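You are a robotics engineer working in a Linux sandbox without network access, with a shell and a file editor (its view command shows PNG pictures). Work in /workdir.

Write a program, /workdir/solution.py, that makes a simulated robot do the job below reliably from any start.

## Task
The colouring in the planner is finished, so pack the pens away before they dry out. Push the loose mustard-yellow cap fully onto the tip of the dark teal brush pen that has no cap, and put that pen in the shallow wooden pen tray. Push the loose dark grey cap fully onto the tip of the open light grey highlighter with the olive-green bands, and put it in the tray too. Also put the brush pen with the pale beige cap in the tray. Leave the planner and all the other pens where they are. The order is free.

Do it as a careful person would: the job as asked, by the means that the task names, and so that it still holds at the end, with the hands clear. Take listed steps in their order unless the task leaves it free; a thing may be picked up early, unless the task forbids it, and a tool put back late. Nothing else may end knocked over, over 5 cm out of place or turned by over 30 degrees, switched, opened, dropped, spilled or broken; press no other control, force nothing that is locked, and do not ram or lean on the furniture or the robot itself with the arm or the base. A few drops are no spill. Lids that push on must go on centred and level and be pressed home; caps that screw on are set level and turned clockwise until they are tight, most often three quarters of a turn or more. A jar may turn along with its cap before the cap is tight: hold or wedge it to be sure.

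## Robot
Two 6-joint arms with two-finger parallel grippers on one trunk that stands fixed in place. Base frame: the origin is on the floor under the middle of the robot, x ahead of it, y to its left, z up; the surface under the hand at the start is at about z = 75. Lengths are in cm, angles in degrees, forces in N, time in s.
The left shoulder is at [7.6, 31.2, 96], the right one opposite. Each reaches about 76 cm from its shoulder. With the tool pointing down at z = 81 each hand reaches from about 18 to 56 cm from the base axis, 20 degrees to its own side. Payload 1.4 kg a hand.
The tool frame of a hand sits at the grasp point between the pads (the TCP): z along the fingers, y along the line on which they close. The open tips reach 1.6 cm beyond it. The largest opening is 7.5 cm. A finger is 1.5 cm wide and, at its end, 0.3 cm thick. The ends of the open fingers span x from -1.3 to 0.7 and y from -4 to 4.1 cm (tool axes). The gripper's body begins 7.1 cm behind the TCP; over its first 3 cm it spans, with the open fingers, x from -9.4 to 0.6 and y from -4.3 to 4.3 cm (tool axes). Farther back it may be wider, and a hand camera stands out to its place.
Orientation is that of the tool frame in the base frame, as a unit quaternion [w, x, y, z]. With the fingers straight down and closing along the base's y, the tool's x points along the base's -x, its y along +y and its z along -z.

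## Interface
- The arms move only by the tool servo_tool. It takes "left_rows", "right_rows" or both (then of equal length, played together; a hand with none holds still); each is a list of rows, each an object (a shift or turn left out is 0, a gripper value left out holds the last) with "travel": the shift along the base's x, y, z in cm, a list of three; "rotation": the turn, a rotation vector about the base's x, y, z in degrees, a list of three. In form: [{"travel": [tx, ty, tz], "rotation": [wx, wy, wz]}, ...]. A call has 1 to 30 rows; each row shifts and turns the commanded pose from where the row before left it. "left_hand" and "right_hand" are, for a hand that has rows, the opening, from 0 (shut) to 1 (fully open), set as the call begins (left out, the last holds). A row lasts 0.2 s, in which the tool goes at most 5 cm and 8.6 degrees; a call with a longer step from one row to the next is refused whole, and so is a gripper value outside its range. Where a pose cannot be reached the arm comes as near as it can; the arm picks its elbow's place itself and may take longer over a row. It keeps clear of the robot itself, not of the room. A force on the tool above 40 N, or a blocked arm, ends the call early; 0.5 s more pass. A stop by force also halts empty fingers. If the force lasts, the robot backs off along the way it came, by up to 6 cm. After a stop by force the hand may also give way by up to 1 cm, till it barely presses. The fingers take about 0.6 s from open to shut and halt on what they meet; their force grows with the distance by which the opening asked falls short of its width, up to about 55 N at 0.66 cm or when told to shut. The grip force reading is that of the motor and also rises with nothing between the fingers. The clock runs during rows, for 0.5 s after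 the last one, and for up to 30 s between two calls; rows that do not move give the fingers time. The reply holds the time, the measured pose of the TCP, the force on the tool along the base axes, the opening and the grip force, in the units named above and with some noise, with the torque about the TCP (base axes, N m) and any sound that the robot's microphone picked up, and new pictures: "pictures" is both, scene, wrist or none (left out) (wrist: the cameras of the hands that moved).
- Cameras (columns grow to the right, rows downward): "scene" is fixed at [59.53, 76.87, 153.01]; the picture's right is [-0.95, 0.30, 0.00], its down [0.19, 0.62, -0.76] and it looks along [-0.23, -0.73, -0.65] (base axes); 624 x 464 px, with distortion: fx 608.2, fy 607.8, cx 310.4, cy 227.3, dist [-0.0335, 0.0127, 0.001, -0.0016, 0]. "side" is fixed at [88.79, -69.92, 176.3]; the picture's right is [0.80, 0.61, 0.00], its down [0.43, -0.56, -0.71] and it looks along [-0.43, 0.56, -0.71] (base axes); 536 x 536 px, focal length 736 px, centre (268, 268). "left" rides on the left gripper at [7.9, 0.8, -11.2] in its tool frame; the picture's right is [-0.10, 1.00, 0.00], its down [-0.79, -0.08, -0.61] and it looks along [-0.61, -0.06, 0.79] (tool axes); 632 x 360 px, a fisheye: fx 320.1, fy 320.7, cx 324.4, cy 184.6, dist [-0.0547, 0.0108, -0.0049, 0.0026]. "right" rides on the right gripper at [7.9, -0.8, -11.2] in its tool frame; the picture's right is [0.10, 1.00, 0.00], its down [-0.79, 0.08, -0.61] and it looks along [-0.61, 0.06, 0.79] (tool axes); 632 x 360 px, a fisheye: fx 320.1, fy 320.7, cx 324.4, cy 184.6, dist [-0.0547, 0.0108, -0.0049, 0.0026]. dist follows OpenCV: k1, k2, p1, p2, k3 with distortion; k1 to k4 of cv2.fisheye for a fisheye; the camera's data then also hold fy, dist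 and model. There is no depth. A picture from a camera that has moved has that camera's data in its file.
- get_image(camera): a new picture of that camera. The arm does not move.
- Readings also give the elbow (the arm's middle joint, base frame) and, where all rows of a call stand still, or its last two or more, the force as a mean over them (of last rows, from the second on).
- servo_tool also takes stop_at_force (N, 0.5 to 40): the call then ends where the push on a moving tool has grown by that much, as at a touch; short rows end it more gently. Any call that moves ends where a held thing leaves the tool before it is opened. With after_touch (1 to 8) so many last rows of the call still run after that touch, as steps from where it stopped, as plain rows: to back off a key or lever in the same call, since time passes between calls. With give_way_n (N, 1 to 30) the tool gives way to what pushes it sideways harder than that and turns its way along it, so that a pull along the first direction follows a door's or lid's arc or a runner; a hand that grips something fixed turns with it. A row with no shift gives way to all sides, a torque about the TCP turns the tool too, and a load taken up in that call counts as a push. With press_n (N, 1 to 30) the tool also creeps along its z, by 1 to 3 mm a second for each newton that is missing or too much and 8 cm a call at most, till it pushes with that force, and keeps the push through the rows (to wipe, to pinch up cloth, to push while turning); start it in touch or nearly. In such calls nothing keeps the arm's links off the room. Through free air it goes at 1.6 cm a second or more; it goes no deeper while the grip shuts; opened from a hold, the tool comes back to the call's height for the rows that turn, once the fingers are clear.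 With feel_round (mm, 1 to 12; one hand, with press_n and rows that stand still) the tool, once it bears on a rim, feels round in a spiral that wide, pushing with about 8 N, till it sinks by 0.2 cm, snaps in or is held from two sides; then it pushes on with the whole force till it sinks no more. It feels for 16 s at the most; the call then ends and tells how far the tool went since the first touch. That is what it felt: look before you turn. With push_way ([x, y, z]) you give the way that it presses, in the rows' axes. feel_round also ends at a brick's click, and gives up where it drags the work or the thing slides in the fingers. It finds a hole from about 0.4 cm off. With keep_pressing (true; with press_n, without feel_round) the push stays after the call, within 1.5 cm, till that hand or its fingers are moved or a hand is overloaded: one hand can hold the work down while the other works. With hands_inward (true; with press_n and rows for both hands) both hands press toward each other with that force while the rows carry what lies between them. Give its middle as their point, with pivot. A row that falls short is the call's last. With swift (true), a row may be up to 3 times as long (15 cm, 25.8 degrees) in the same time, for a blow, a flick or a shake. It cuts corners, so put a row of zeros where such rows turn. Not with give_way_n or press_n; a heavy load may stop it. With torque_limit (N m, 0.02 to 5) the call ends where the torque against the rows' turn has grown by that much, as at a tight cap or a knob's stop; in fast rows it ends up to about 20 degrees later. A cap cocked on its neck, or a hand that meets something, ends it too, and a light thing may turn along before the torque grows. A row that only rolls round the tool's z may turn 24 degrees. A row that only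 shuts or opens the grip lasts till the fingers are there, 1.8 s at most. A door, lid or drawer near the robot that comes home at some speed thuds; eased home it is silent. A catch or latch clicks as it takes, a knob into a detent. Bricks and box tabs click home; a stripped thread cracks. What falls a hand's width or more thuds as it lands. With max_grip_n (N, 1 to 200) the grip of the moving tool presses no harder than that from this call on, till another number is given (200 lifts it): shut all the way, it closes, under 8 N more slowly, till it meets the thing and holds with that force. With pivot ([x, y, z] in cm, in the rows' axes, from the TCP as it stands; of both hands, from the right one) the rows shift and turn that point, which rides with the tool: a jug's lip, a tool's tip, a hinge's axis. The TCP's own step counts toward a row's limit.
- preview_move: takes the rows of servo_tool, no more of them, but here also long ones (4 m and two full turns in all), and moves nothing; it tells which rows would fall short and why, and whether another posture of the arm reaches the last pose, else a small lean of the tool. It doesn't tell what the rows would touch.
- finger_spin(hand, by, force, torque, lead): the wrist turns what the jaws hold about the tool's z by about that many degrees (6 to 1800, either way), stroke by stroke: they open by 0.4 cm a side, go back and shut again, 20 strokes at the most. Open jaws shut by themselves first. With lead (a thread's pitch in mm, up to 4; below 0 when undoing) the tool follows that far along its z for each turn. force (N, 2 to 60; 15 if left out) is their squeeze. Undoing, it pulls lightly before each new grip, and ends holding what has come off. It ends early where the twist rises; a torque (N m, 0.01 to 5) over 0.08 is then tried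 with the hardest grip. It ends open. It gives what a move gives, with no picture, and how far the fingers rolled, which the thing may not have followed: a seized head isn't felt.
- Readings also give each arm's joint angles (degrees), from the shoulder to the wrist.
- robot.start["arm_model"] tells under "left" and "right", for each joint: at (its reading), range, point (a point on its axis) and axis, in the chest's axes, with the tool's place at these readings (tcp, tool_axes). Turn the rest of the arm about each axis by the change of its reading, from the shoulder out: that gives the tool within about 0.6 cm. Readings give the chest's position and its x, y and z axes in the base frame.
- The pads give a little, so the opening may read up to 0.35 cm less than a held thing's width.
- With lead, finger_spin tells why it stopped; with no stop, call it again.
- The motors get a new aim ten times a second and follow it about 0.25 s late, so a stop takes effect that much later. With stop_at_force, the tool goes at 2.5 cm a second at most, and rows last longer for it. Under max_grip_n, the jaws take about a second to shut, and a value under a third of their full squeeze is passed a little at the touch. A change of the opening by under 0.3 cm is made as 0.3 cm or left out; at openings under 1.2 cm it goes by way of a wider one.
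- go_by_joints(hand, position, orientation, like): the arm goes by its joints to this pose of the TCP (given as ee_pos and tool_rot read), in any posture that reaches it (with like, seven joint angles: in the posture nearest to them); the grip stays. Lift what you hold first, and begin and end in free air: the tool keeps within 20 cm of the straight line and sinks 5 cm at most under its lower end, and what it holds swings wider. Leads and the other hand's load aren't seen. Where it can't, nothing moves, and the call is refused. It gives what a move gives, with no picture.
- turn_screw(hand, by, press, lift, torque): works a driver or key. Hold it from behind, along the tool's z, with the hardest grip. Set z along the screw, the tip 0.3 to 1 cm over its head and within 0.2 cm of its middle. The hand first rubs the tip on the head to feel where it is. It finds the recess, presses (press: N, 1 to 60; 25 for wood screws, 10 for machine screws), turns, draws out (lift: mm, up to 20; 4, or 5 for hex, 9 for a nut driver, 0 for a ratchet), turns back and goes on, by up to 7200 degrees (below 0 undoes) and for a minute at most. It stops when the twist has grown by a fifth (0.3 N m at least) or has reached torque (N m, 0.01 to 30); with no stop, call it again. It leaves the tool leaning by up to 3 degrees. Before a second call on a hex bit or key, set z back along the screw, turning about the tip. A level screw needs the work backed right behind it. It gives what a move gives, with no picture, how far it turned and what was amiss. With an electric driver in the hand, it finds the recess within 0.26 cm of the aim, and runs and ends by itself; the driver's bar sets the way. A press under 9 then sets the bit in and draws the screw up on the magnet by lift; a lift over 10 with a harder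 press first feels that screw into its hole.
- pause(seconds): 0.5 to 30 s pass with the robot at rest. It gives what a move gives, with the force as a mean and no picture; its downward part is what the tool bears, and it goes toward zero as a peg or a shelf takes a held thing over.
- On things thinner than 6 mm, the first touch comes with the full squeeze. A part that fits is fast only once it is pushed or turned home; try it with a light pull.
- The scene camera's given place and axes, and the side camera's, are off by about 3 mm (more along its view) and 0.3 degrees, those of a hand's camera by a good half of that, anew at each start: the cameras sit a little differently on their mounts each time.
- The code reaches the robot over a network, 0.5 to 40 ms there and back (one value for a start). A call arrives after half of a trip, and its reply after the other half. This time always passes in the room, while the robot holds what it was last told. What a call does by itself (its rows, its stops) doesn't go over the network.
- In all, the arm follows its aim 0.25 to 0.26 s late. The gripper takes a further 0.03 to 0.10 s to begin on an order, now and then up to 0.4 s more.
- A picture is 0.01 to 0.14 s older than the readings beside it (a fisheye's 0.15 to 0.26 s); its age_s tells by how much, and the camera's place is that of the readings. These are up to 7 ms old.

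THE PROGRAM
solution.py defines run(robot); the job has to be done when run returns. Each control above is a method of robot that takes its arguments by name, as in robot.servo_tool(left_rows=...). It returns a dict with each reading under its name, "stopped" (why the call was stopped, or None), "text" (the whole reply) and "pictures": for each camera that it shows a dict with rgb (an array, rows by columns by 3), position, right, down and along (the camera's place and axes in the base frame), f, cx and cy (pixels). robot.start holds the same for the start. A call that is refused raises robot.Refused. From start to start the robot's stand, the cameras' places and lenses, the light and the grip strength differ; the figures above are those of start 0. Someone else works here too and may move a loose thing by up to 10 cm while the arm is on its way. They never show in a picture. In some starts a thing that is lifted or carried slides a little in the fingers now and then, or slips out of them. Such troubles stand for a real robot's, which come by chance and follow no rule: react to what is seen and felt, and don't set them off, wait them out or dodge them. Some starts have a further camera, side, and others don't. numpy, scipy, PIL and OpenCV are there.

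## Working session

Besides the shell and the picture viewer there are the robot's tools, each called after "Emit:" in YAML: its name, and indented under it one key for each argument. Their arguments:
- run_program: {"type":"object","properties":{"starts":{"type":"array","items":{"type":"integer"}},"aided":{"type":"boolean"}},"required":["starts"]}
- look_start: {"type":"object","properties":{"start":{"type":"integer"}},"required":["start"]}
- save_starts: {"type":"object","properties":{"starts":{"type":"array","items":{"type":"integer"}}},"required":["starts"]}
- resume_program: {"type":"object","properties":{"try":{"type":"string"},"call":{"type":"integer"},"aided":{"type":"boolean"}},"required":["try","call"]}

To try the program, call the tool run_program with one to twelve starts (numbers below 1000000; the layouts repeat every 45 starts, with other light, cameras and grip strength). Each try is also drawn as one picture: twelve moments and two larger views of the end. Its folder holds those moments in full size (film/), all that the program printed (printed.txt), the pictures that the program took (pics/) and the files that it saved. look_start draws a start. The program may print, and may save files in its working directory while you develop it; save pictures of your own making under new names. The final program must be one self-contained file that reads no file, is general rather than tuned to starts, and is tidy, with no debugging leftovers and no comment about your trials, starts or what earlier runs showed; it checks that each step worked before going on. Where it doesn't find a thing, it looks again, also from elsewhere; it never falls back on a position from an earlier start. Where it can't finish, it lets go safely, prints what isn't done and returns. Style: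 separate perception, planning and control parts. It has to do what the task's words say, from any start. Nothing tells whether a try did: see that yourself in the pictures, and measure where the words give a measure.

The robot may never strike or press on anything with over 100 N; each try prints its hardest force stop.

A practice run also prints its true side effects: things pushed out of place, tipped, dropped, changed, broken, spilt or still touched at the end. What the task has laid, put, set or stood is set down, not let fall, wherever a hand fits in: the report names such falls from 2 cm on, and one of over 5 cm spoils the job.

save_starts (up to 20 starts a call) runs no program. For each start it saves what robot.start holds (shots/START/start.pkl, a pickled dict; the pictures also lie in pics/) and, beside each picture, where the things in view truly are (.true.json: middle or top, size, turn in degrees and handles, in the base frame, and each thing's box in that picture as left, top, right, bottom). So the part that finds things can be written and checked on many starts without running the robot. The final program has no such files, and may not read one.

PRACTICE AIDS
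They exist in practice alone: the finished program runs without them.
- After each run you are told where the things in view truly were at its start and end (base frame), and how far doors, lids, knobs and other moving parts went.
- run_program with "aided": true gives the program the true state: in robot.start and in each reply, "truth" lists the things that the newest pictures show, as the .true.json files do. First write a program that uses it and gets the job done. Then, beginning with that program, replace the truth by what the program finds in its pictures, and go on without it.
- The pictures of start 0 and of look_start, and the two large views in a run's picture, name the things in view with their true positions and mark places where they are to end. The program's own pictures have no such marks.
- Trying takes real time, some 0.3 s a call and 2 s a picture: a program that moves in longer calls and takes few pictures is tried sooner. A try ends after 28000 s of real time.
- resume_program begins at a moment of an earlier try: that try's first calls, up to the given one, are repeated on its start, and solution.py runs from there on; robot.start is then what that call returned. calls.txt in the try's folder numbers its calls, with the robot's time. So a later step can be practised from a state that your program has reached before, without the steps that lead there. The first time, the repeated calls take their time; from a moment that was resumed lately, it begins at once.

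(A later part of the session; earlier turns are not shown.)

```bash
cd /workdir; ls; ls src dev runs; wc -l src/* dev/*.py; cat src/a_geometry.py
```

```text
dev
out
pics
runs
shots
solution.py
src
start0
dev:
arm0.py
base.py
cam.py
dbg.py
exp1.py
exp2.py
exp3.py
exp4.py
exp5.py
exp6.py
exp7.py
load.py
mont.py
rec.py
reg.py
t1.py
t10.py
t11.py
t12.py
t13.py
t14.py
t15.py
t16.py
t2.py
t3.py
t4.py
t5.py
t6.py
t7.py
t8.py
t9.py

runs:
003_start1
004_start0
004_start2
004_start3
005_start3
006_start3
007_start3
008_start0
009_start0
009_start5
009_start6
009_start7
010_start0
010_start5
010_start6
010_start7

src:
a_geometry.py
b_camera.py
c_things.py
  325 src/a_geometry.py
  212 src/b_camera.py
  282 src/c_things.py
   48 dev/arm0.py
   67 dev/base.py
   32 dev/cam.py
   12 dev/dbg.py
   49 dev/exp1.py
   20 dev/exp2.py
   22 dev/exp3.py
   28 dev/exp4.py
   40 dev/exp5.py
   36 dev/exp6.py
   18 dev/exp7.py
   40 dev/load.py
   18 dev/mont.py
    8 dev/rec.py
   42 dev/reg.py
   11 dev/t1.py
   10 dev/t10.py
   16 dev/t11.py
   36 dev/t12.py
   36 dev/t13.py
   33 dev/t14.py
   21 dev/t15.py
   12 dev/t16.py
   25 dev/t2.py
   17 dev/t3.py
   32 dev/t4.py
   29 dev/t5.py
   29 dev/t6.py
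   10 dev/t7.py
   16 dev/t8.py
   17 dev/t9.py
 1649 total
"""Cap the open brush pen and the highlighter, and pack them and the beige-capped pen into the tray.

Lengths are in cm, angles in degrees, forces in N.  The parts, in order:
geometry and models, perception, planning, control, and the job itself.
"""

from dataclasses import dataclass

import cv2
import numpy as np
from scipy import ndimage
from scipy.spatial.transform import Rotation

# ======================================================================
# Geometry and models
# ======================================================================

TABLE_Z = 75.0
UP = np.array([0.0, 0.0, 1.0])


def norm(v):
    return np.linalg.norm(v, axis=-1)


def unit(v):
    v = np.asarray(v, float)
    return v / norm(v)[..., None]


def dot(a, b):
    return (a * b).sum(-1)


def apply(matrix, v):
    return (matrix @ np.asarray(v, float)[..., None])[..., 0]


def angle_between(a, b):
    return np.degrees(np.arccos(np.clip(dot(unit(a), unit(b)), -1, 1)))


def turn_about(axis, degrees):
    """Rotation matrices about one axis, for any array of angles."""
    cross = np.cross(np.eye(3), axis)
    a = np.radians(degrees)[..., None, None]
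    return np.eye(3) + np.sin(a) * cross + (1 - np.cos(a)) * (cross @ cross)


def turn(vector):
    return Rotation.from_rotvec(vector, degrees=True).as_matrix()


def turn_vector(matrix):
    return Rotation.from_matrix(matrix).as_rotvec(degrees=True)


def direction(heading, rise=0.0):
    h, r = np.broadcast_arrays(np.radians(heading), np.radians(rise))
    return np.stack([np.cos(h) * np.cos(r), np.sin(h) * np.cos(r), np.sin(r)], -1)


def heading_of(v):
    return np.degrees(np.arctan2(v[..., 1], v[..., 0]))


def hand_axes(way, roll=0.0, lean=0.0):
    """Tool axes with the camera toward `way` and the fingers down, then rolled
    about that way and leant away from the camera's side."""
    way = unit(way)
    across = unit(np.cross(way, UP))
    upright = np.stack([way, across, np.cross(way, across)], -1)
    return upright @ turn_about([1, 0, 0], roll) @ turn_about([0, 1, 0], lean)


def grid(*axes):
    """All combinations of the given values, as flat arrays."""
    return [a.ravel() for a in np.meshgrid(*[np.asarray(a, float) for a in axes], indexing="ij")]


class Kinematics:
    """One arm's chain.  `error` holds what calibration finds: six joint offsets,
    a shift and a tilt of the arm's foot, and a shift of the lens on the hand."""

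    READINGS = [0, 1, 3, 4, 5, 6]
    STIFFNESS = np.array([80.0, 80.0, 80.0, 10.0, 10.0, 10.0])  # N m / rad

    def __init__(self, start, side):
        model = start["arm_model"][side]
        chest, origin = np.array(start["chest axes"]).T, np.array(start["chest position"])
        self.side = side
        self.error = np.zeros(14)
        self.rest = np.array(model["at"])[self.READINGS]
        self.points = np.array(model["point"])[self.READINGS] @ chest.T + origin
        self.axes = unit(np.array(model["axis"])[self.READINGS] @ chest.T)
        self.tcp = chest @ np.array(model["tcp"]) + origin
        self.tool = Rotation.from_matrix(chest @ np.array(model["tool_axes"]).T).as_matrix()

        tcp, tool, joints, axes = self.chain(np.array([0.0, 0.0, 90.0, 90.0, 90.0, 0.0]))
        upper, fore = joints[2] - joints[1], joints[3] - joints[2]
        self.foot = np.array([joints[0, 0], joints[0, 1], joints[1, 2]])
        self.shoulder = joints[1, 0] - joints[0, 0]
        self.lengths = np.hypot(upper[0], upper[2]), np.hypot(fore[0], fore[2]), joints[3, 2] - joints[4, 2]
        self.straight = np.degrees(np.arctan2(fore[2], fore[0]))
        self.wrist = tool.T @ (np.array([joints[5, 0], joints[5, 1], joints[4, 2]]) - tcp)
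        self.signs = np.sign([axes[0, 2], axes[4, 0], axes[5, 2]])
        self.low, self.high = np.array(model["range"], float)[self.READINGS].T
        self.low[2], self.high[2] = self.straight + 15, 160
        self.low[4], self.high[4] = self.low[4] + 15, self.high[4] - 15

    def chain(self, q):
        """TCP, tool axes, joint points and joint axes, as the motors read them."""
        axes_now, shift = np.broadcast_to(np.eye(3), q.shape[:-1] + (3, 3)), 0.0
        points, axes = [], []
        for i, (point, axis) in enumerate(zip(self.points, self.axes)):
            points.append(axes_now @ point + shift)
            axes.append(axes_now @ axis)
            axes_now = axes_now @ turn_about(axis, q[..., i] - self.rest[i])
            shift = points[-1] - axes_now @ point
        return axes_now @ self.tcp + shift, axes_now @ self.tool, np.stack(points, -2), np.stack(axes, -2)

    def read_joints(self, tcp, tool):
        """Joint angles for a pose as the motors read it."""
        upper, fore, link = self.lengths
        wrist = tcp + tool @ self.wrist - self.foot
        azimuth = heading_of(wrist)
        out, across = direction(azimuth), direction(azimuth + 90)
        x, z = tool[..., 0], tool[..., 2]
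        sway = np.arcsin(np.clip(dot(z, across), -1, 1))
        pitch = np.arctan2(dot(z, out), z[..., 2]) % (2 * np.pi)
        home = np.cos(pitch)[..., None] * out - np.sin(pitch)[..., None] * UP
        spin = np.arctan2(-dot(np.cross(home, x), z), dot(home, x))
        reach = norm(wrist[..., :2]) - link * np.sin(pitch) - self.shoulder
        height = wrist[..., 2] - link * np.cos(pitch)
        bend = np.arccos(np.clip((reach**2 + height**2 - upper**2 - fore**2) / (2 * upper * fore), -1, 1))
        lift = np.degrees(np.arctan2(reach, height) - np.arctan2(fore * np.sin(bend), upper + fore * np.cos(bend)))
        elbow = np.degrees(bend) + self.straight
        return np.stack([self.signs[0] * azimuth, lift, elbow, np.degrees(pitch) - lift - elbow,
                         90 + self.signs[1] * np.degrees(sway), self.signs[2] * np.degrees(spin)], -1)

    def sag(self, q):
        """How far the elbow and the wrist yield to the arm's own weight."""
        fore, pitch = np.radians(q[..., 1] + q[..., 2] - self.straight), np.radians(q[..., 1:4].sum(-1))
        none = np.zeros_like(fore)
        return np.stack([none, none, 0.7 * np.sin(fore), 0.85 * np.sin(pitch),
                         -0.55 * np.cos(np.radians(q[..., 4])) * np.cos(pitch), none], -1)

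    def pose(self, q, error=None):
        """True TCP and tool axes at these joint readings."""
        error = self.error if error is None else error
        tcp, tool, _, _ = self.chain(q + error[:6] + self.sag(q))
        tilt = turn([error[9], error[10], 0.0])
        return self.foot + error[6:9] + (tcp - self.foot) @ tilt.T, tilt @ tool

    def joints(self, tcp, tool):
        """Joint readings that truly put the tool there."""
        tilt = turn([self.error[9], self.error[10], 0.0])
        tcp = self.foot + (np.asarray(tcp, float) - self.foot - self.error[6:9]) @ tilt
        q = self.read_joints(tcp, tilt.T @ tool) - self.error[:6]
        return q - self.sag(q - self.sag(q))

    def margin(self, q):
        """Degrees left to the nearest joint limit or stretched posture; below 0 out of reach."""
        bent = np.minimum(q[..., 2], q[..., 2] + self.error[2]) - self.low[2]
        return np.minimum(np.minimum(q - self.low, self.high - q).min(-1), bent)

    def strain(self, q, force, at):
        """How far beyond q the soft joints must be aimed to exert this force at that point."""
        _, _, points, axes = self.chain(q)
        torque = dot(np.cross(axes, (at[..., None, :] - points) / 100), force[..., None, :])
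        return np.degrees(torque / self.STIFFNESS)

    def body(self, q):
        """Centres of the balls (radii: BODY_RADII) that enclose the hand and the outer arm."""
        tcp, tool = self.pose(q)
        _, _, points, axes = self.chain(q + self.error[:6])
        points = points + self.error[6:9]
        hand = tcp[..., None, :] + HAND_BALLS[:, :3] @ np.swapaxes(tool, -1, -2)
        motor = hand[..., -1, :] + 6.0 * self.signs[1] * axes[..., 4, :]
        forearm = [points[..., 3, :] + share * (points[..., 2, :] - points[..., 3, :]) for share in np.linspace(0, 1, 5)]
        return np.concatenate([hand, np.stack([motor] + forearm, -2)], -2)


# Balls round the hand in tool axes (x, y, z, radius): fingers, palm, camera, wrist.
HAND_BALLS = np.array([
    [0.0, 0, 0.7, 0.9], [-0.9, 0, -1.6, 1.9], [-1.7, 0, -4.6, 3.1],
    [-1.5, 2.5, -8.2, 2.8], [-1.5, -2.5, -8.2, 2.8], [-7.3, 2.5, -8.2, 2.8], [-7.3, -2.5, -8.2, 2.8],
    [9.4, 0, -12.2, 2.4], [4.0, 0, -13.3, 1.6], [-4.4, 0, -12.5, 3.4], [-4.4, 0, -16.6, 3.4]])
FINGER_BALLS = 3
BODY_RADII = np.r_[HAND_BALLS[:, 3], 4.0, 4.8, 4.0, 4.0, 4.0, 5.0]
PLATFORM = np.array([[-10.0, -43.3, 79.8], [16.4, 43.3, 85.9]])


@dataclass(frozen=True)
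class Kind:
    """How a pen or cap looks, by the distance back from its front (the tip, the mouth, or a capped pen's cap).

    outline: (from, to, radius at each, +1 where it is bluer than wood, -1 where yellower)
    steps:   (place, radius, sign of the change in blueness going back, whether it is an end)
    colours: (from, to, colour)
    """

    name: str
    length: float
    radius: float
    outline: tuple
    steps: tuple
    colours: tuple

    def under(self, cap, depth, name):
        """This pen with the cap pushed `depth` onto it."""
        shift = cap.length - depth
        outline = [(cap.length - b, cap.length - a, rb, ra, sign) for a, b, ra, rb, sign in cap.outline]
        outline += [(a + shift, b + shift, *rest) for a, b, *rest in self.outline if a > depth]
        steps = [(cap.length - s, r, -sign, end) for s, r, sign, end in cap.steps if s > 0]
        steps += [(s + shift, *rest) for s, *rest in self.steps if s > depth + 0.4]
        colours = [(a + shift, b + shift, colour) for a, b, colour in self.colours if a > depth]
        colours += [(cap.length - b, cap.length - a, colour) for a, b, colour in cap.colours if a > 0]
        return Kind(name, self.length + shift, self.radius, tuple(outline), tuple(steps), tuple(colours))


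BRUSH_PEN = Kind(
    "open brush pen", 17.9, 0.5,
    ((1.15, 2.2, 0.23, 0.41, 1), (2.3, 3.7, 0.42, 0.42, 1), (3.95, 14.4, 0.5, 0.5, 1), (14.5, 17.6, 0.5, 0.42, 1)),
    ((0.95, 0.2, 1, False), (17.9, 0.42, -1, True)),
    ((7.0, 11.0, "teal"), (15.0, 17.4, "teal"), (1.9, 3.6, "teal"), (-1.6, -0.4, "wood"), (-0.2, 0.5, "warm"),
     (18.6, 19.0, "warm")))
MUSTARD_CAP = Kind(
    "mustard cap", 4.8, 0.61,
    ((0.2, 1.5, 0.65, 0.65, 1), (1.95, 4.55, 0.65, 0.63, -1)),
    ((0.0, 0.62, 1, True), (1.7, 0.62, -1, False), (4.8, 0.6, 1, True)),
    ((0.45, 1.25, "teal"), (2.3, 4.3, "mustard"), (-1.5, -0.7, "warm"), (5.5, 6.0, "warm")))
BEIGE_CAP = Kind(
    "beige cap", 4.8, 0.61, MUSTARD_CAP.outline[:1], MUSTARD_CAP.steps[:2], ((0.45, 1.25, "teal"), (2.4, 4.2, "beige")))
HIGHLIGHTER = Kind(
    "open highlighter", 12.4, 0.55,
    ((0.75, 1.55, 0.3, 0.43, 1), (1.65, 2.3, 0.45, 0.45, 1), (5.3, 11.9, 0.55, 0.55, 1)),
    ((0.5, 0.25, 1, False), (2.7, 0.55, -1, False), (3.22, 0.55, 1, False), (3.63, 0.55, -1, False),
     (4.15, 0.55, 1, False), (4.56, 0.55, -1, False), (5.08, 0.55, 1, False), (12.4, 0.3, -1, True)),
    ((5.5, 11.8, "light"), (2.8, 5.0, "banded"), (1.1, 2.3, "light"), (-1.3, -0.4, "warm"), (13.1, 13.6, "warm")))
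GREY_CAP = Kind(
    "grey cap", 3.6, 0.55,
    ((0.2, 3.4, 0.55, 0.55, 1),),
    ((0.0, 0.55, 1, True), (3.6, 0.5, -1, True)),
    ((0.5, 3.2, "dark"), (-1.6, -0.9, "warm"), (4.5, 5.2, "warm")))


@dataclass(frozen=True)
class Pair:
    """An open pen and its cap, how deep the tip goes in, and how far behind their fronts they are held."""

    pen: Kind
    cap: Kind
    depth: float
    pen_grip: float
    cap_grip: float
    name: str

    @property
    def capped(self):
        return self.pen.under(self.cap, self.depth, self.name)


PAIRS = (Pair(HIGHLIGHTER, GREY_CAP, 2.4, 5.0, 2.75, "capped highlighter"),
         Pair(BRUSH_PEN, MUSTARD_CAP, 3.8, 5.2, 4.0, "capped brush pen"))
BEIGE_PEN = BRUSH_PEN.under(BEIGE_CAP, 3.8, "beige-capped pen")


@dataclass
class Rod:
    """A pen or cap in place: its front, and the way that the front points.  Both may be arrays of places."""

    kind: Kind
    front: np.ndarray
    way: np.ndarray

    def at(self, back):
        return self.front - np.asarray(back, float)[..., None] * self.way

    def along(self, back):
        return self.front[..., None, :] - np.asarray(back, float)[:, None] * self.way[..., None, :]

    def spine(self, count=7):
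        return self.along(np.linspace(0, self.kind.length, count))

    @property
    def middle(self):
        return self.at(self.kind.length / 2)

    @property
    def standing(self):
        return np.all(self.way[..., 2] < -0.9)

    def in_hand(self, tcp, tool):
        return Rod(self.kind, (self.front - tcp) @ tool, self.way @ tool)

    def carried(self, tcp, tool):
        return Rod(self.kind, tcp + apply(tool, self.front), apply(tool, self.way))


@dataclass
class Tray:
    """The pen tray: its middle on the table and the heading along which pens lie in it."""

    middle: np.ndarray
    heading: float

    INNER = np.array([9.9, 12.0])
    WALL = 0.5
    FLOOR_Z = TABLE_Z + 0.5
    RIM_Z = TABLE_Z + 1.6

    @property
    def axes(self):
        return direction([self.heading, self.heading + 90])

    def local(self, points):
        return (points[..., :2] - self.middle) @ self.axes[:, :2].T

    def point(self, along, across, z):
        return np.r_[self.middle, z] + np.stack(np.broadcast_arrays(along, across), -1) @ self.axes

    def inside(self, points):
        """How far within the walls the points are; below 0 outside."""
        return (self.INNER - np.abs(self.local(points))).min(-1)
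```

```bash
cd /workdir; cat src/b_camera.py
```

```text
# ======================================================================
# Perception: pictures and calibration
# ======================================================================

FINGER_HULLS = (
    np.array([[0.75, 0, 1.6], [-0.7, 0, 1.6], [0.75, 0.25, 1.5], [0.8, 0.65, -1.4], [-2.8, 0, -1.4], [0.8, 0, -1.4]]),
    np.array([[0.8, 0, -1.4], [0.8, 0.65, -1.4], [-2.8, 0, -1.4], [1.0, 2.3, -5.4], [0.9, 2.4, -7.1], [-5.5, 0, -7.1],
              [0.9, 0, -7.1]]),
)
PALM_HULL = np.array([[x, y, z] for x, z in ((0.8, -6.3), (0.8, -10.0)) for y in np.linspace(-4.6, 4.6, 7)])


class View:
    """A hand camera's picture, placed by the calibrated arm.  `tints` holds each pixel's blueness, greenness
    and lightness as logarithms relative to the table's wood; `clear` marks the pixels that show no robot."""

    def __init__(self, picture, kin, q, opening):
        self.rgb, self.kin, self.q, self.opening = picture["rgb"], kin, q, opening
        self.lens = np.array([[picture["f"], 0, picture["cx"]], [0, picture.get("fy", picture["f"]), picture["cy"]],
                              [0, 0, 1.0]])
        self.dist = np.array(picture["dist"], float)
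        tcp, tool, _, _ = kin.chain(q)
        axes = Rotation.from_matrix(np.array([picture["right"], picture["down"], picture["along"]]).T).as_matrix()
        self.mount = tool.T @ (np.array(picture["position"]) - tcp), tool.T @ axes
        self.place()
        rows, columns = np.indices(self.rgb.shape[:2])
        self.clear = (np.hypot(columns - picture["cx"], rows - picture["cy"]) < 0.97 * picture["f"]).astype(np.uint8)
        self.hide_fingers(self.tcp, self.tool, opening)
        self.hide(self.tcp + PALM_HULL @ self.tool.T, 8)

        level = np.log(cv2.GaussianBlur(self.rgb.astype(np.float32), (0, 0), 0.7) + 12)
        tints = np.dstack([level[..., 2] - level[..., 0], level[..., 1] - level[..., 0], level[..., 1]])
        shown = tints[self.clear > 0]
        self.tints = tints - np.median(shown[shown[:, 0] < np.percentile(shown[:, 0], 15) + 0.2], 0)

    def pose_with(self, error):
        tcp, tool = self.kin.pose(self.q, error)
        return tcp + tool @ (self.mount[0] + error[11:]), tool @ self.mount[1]

    def place(self):
        self.tcp, self.tool = self.kin.pose(self.q)
        self.eye, self.axes = self.pose_with(self.kin.error)

    def hide(self, points, margin=6):
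        """Mark the outline of these points as showing nothing of the table."""
        hull = cv2.convexHull(np.round(self.project(points)).astype(np.int32))
        cv2.fillConvexPoly(self.clear, hull, 0)
        cv2.polylines(self.clear, [hull], True, 0, 2 * margin)

    def hide_fingers(self, tcp, tool, opening):
        for sign in (-1, 1):
            for hull in FINGER_HULLS:
                self.hide(tcp + ((hull + [0, opening / 2, 0]) * [1, sign, 1]) @ tool.T)

    def hide_balls(self, centres, radii):
        ring = direction(np.arange(0, 360, 30))
        for centre, radius in zip(centres, radii):
            if angle_between(centre - self.eye, self.axes[:, 2]) < 75:
                self.hide(centre + radius * ring @ hand_axes(centre - self.eye)[:, [1, 2, 0]].T, 1)

    def project(self, points):
        local = (points - self.eye) @ self.axes
        radius = np.hypot(local[..., 0], local[..., 1]) + 1e-9
        angle = np.minimum(np.arctan2(radius, local[..., 2]), 1.5)
        scale = angle * np.polyval(np.r_[self.dist[::-1], 1], angle * angle) / radius
        return local[..., :2] * scale[..., None] * np.diag(self.lens)[:2] + self.lens[:2, 2]

    def sample(self, image, pixels):
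        """Values of a picture-sized array at any array of pixel places."""
        count = pixels.size // 2
        places = np.resize(pixels.astype(np.float32), (count // 1024 + 1, 1024, 2))
        values = cv2.remap(image, places, None, cv2.INTER_LINEAR)
        return values.reshape((-1,) + image.shape[2:])[:count].reshape(pixels.shape[:-1] + image.shape[2:])

    def sees(self, pixels):
        return self.sample(self.clear * np.uint8(255), pixels) == 255

    def coarseness(self, points):
        """Roughly the cm that a pixel spans on a level surface at these points."""
        ray = points - self.eye
        return norm(ray) / self.lens[0, 0] * np.sqrt(norm(ray) / np.abs(ray[..., 2]))


class Plan:
    """A raster over the table: rows run along x, columns along y."""

    def __init__(self, step, low=(12.0, -52.0), high=(80.0, 52.0)):
        self.step, self.low = step, np.array(low)
        self.xy = np.stack(np.meshgrid(*[np.arange(a, b, step) for a, b in zip(low, high)], indexing="ij"), -1)
        self.shape = self.xy.shape[:2]

    def points(self, z):
        return np.dstack([self.xy, np.full(self.shape, z)])

    def lookup(self, raster, points):
        cell = np.clip(np.round((points[..., :2] - self.low) / self.step).astype(int), 0, np.array(self.shape) - 1)
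        return raster[cell[..., 0], cell[..., 1]]


PATCH = 14


def grain(view, plan):
    """The view laid onto the table with only its fine texture left, and how coarse it is at each whole patch."""
    points = plan.points(TABLE_Z)
    pixels = view.project(points)
    grey = view.sample(cv2.GaussianBlur(np.log(view.rgb.mean(2, dtype=np.float32) + 10), (0, 0), 0.7), pixels)
    texture = cv2.GaussianBlur(grey, (0, 0), 0.9) - cv2.GaussianBlur(grey, (0, 0), 5)
    whole = cv2.erode(view.sees(pixels).astype(np.uint8), np.ones((2 * PATCH + 5,) * 2)) > 0
    return texture, np.where(whole, view.coarseness(points), np.inf)


def match_patch(patch, texture, cell, reach):
    """Shift in cells at which the patch recurs near `cell`, and how sharply, or None."""
    span = PATCH + reach
    score = cv2.matchTemplate(texture[cell[0] - span:cell[0] + span + 1, cell[1] - span:cell[1] + span + 1], patch,
                              cv2.TM_CCOEFF_NORMED)
    i, j = np.unravel_index(score.argmax(), score.shape)
    if score[i, j] < 0.55 or min(i, j) == 0 or max(i, j) == 2 * reach:
        return None
    s = score[i - 1:i + 2, j - 1:j + 2].astype(float)
    mixed = (s[2, 0] + s[0, 2] - s[2, 2] - s[0, 0]) / 4
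    bend = np.array([[2 * s[1, 1] - s[0, 1] - s[2, 1], mixed], [mixed, 2 * s[1, 1] - s[1, 0] - s[1, 2]]])
    if np.linalg.eigvalsh(bend)[0] < 1e-3:
        return None
    fine = np.linalg.solve(bend, [(s[2, 1] - s[0, 1]) / 2, (s[1, 2] - s[1, 0]) / 2])
    return np.array([i, j]) - reach + np.clip(fine, -1, 1), bend


def match_views(views, step, reach):
    """Places on the table that two views share: both views' numbers and rays, and a weight for their gap."""
    plan = Plan(step)
    textures, coarse = zip(*[grain(view, plan) for view in views])
    coarse, span, matches = np.array(coarse), PATCH + reach, []
    for cell in np.transpose(grid(*[np.arange(span, n - span, 2.1 / step) for n in plan.shape])).astype(int):
        here = coarse[:, cell[0], cell[1]]
        first, *others = np.argsort(here)[:6]
        patch = textures[first][cell[0] - PATCH:cell[0] + PATCH + 1, cell[1] - PATCH:cell[1] + PATCH + 1]
        point = np.r_[plan.xy[cell[0], cell[1]], TABLE_Z]
        for other in others:
            found = match_patch(patch, textures[other], cell, reach) if here[other] < 0.22 else None
            if found is None:
                continue
            pair = (views[first], point), (views[other], point + np.r_[found[0] * step, 0])
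            rays = [unit(at - view.eye) for view, at in pair]
            parallax = (rays[0] / rays[0][2] - rays[1] / rays[1][2])[:2]
            height = 0.03 if patch.std() < 0.035 else 1.0
            spread = (step / 3) ** 2 * (0.04 * np.linalg.inv(found[1]) + np.eye(2))
            weight = np.linalg.cholesky(np.linalg.inv(spread + height**2 * np.outer(parallax, parallax))).T
            matches.append(([first, other], [ray @ view.axes for ray, (view, _) in zip(rays, pair)], weight))
    return [np.array(column) for column in zip(*matches)]


ERROR_SPREAD = np.array([1.5, 1.5, 1.5, 3, 3, 3.5, 2, 2, 1.5, 0.4, 0.8, 0.15, 0.1, 0.15])
PLAY_SPREAD = np.array([0.12, 0.12, 0.15, 0.07, 0.1, 0.06])


def adjust(views, step, reach, tolerance):
    """Refit the arms' errors, and a little play for each view, so that the views agree about the table.
    Gives the number of places on which they do."""
    matches = match_views(views, step, reach)
    if not matches:
        return 0
    numbers, rays, weights = matches
    kins = list(dict.fromkeys(view.kin for view in views))
    spread = np.r_[np.tile(ERROR_SPREAD, len(kins)), np.tile(PLAY_SPREAD, len(views))]
    state = np.r_[np.concatenate([kin.error for kin in kins]), np.zeros(6 * len(views))]
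    size = len(ERROR_SPREAD)
    for _ in range(8):
        change = np.zeros((len(views), 6, len(state)))
        for n, view in enumerate(views):
            own, play = kins.index(view.kin) * size, len(kins) * size + 6 * n
            view.kin.error = state[own:own + size].copy()
            view.place()
            for k, nudge in enumerate(0.01 * np.eye(size)):
                eye, axes = view.pose_with(view.kin.error + nudge)
                change[n, :, own + k] = np.r_[turn_vector(axes @ view.axes.T), eye - view.eye] / 0.01
            change[n, :, play:play + 6] = np.eye(6)
            view.axes, view.eye = turn(state[play:play + 3]) @ view.axes, view.eye + state[play + 3:play + 6]
        eyes = np.array([view.eye for view in views])[numbers]
        ways = apply(np.array([view.axes for view in views])[numbers], rays)
        ways *= ((TABLE_Z - eyes[..., 2]) / ways[..., 2])[..., None]
        gaps = apply(weights, ((eyes + ways)[:, 0] - (eyes + ways)[:, 1])[:, :2])
        flatten = (np.eye(3) - (ways / ways[..., 2:])[..., None] * UP)[..., :2, :]
        swing = np.radians(np.cross(ways[..., None, :], np.eye(3)))
        slopes = weights[:, None] @ np.concatenate([flatten @ swing, flatten], -1)
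        trust = 0.5 / np.hypot(1, norm(gaps) / tolerance)
        slope = (slopes[:, 0] @ change[numbers[:, 0]] - slopes[:, 1] @ change[numbers[:, 1]]) * trust[:, None, None]
        slope = slope.reshape(-1, len(state))
        state -= np.linalg.solve(slope.T @ slope + np.diag(spread**-2),
                                 slope.T @ (gaps * trust[:, None]).ravel() + state / spread**2)
    return int((norm(gaps) < 1.5).sum())


def calibrate(views):
    """Find both arms' errors from views of the table; each arm's first three must be alike in attitude."""
    kins = list(dict.fromkeys(view.kin for view in views))
    for kin in kins:
        adjust([view for view in views if view.kin is kin][:3], 0.25, 10, 4)
    for view in views:
        view.place()
    adjust(views, 0.25, 14, 3)
    adjust(views, 0.15, 6, 1.5)
    agreed = adjust(views, 0.15, 3, 1)
    drift = np.mean([view.tcp - view.kin.chain(view.q)[0] for view in views], 0) * [1, 1, 0]
    for kin in kins:
        kin.error[6:9] -= drift
    for view in views:
        view.tcp, view.eye = view.tcp - drift, view.eye - drift
    return agreed
```

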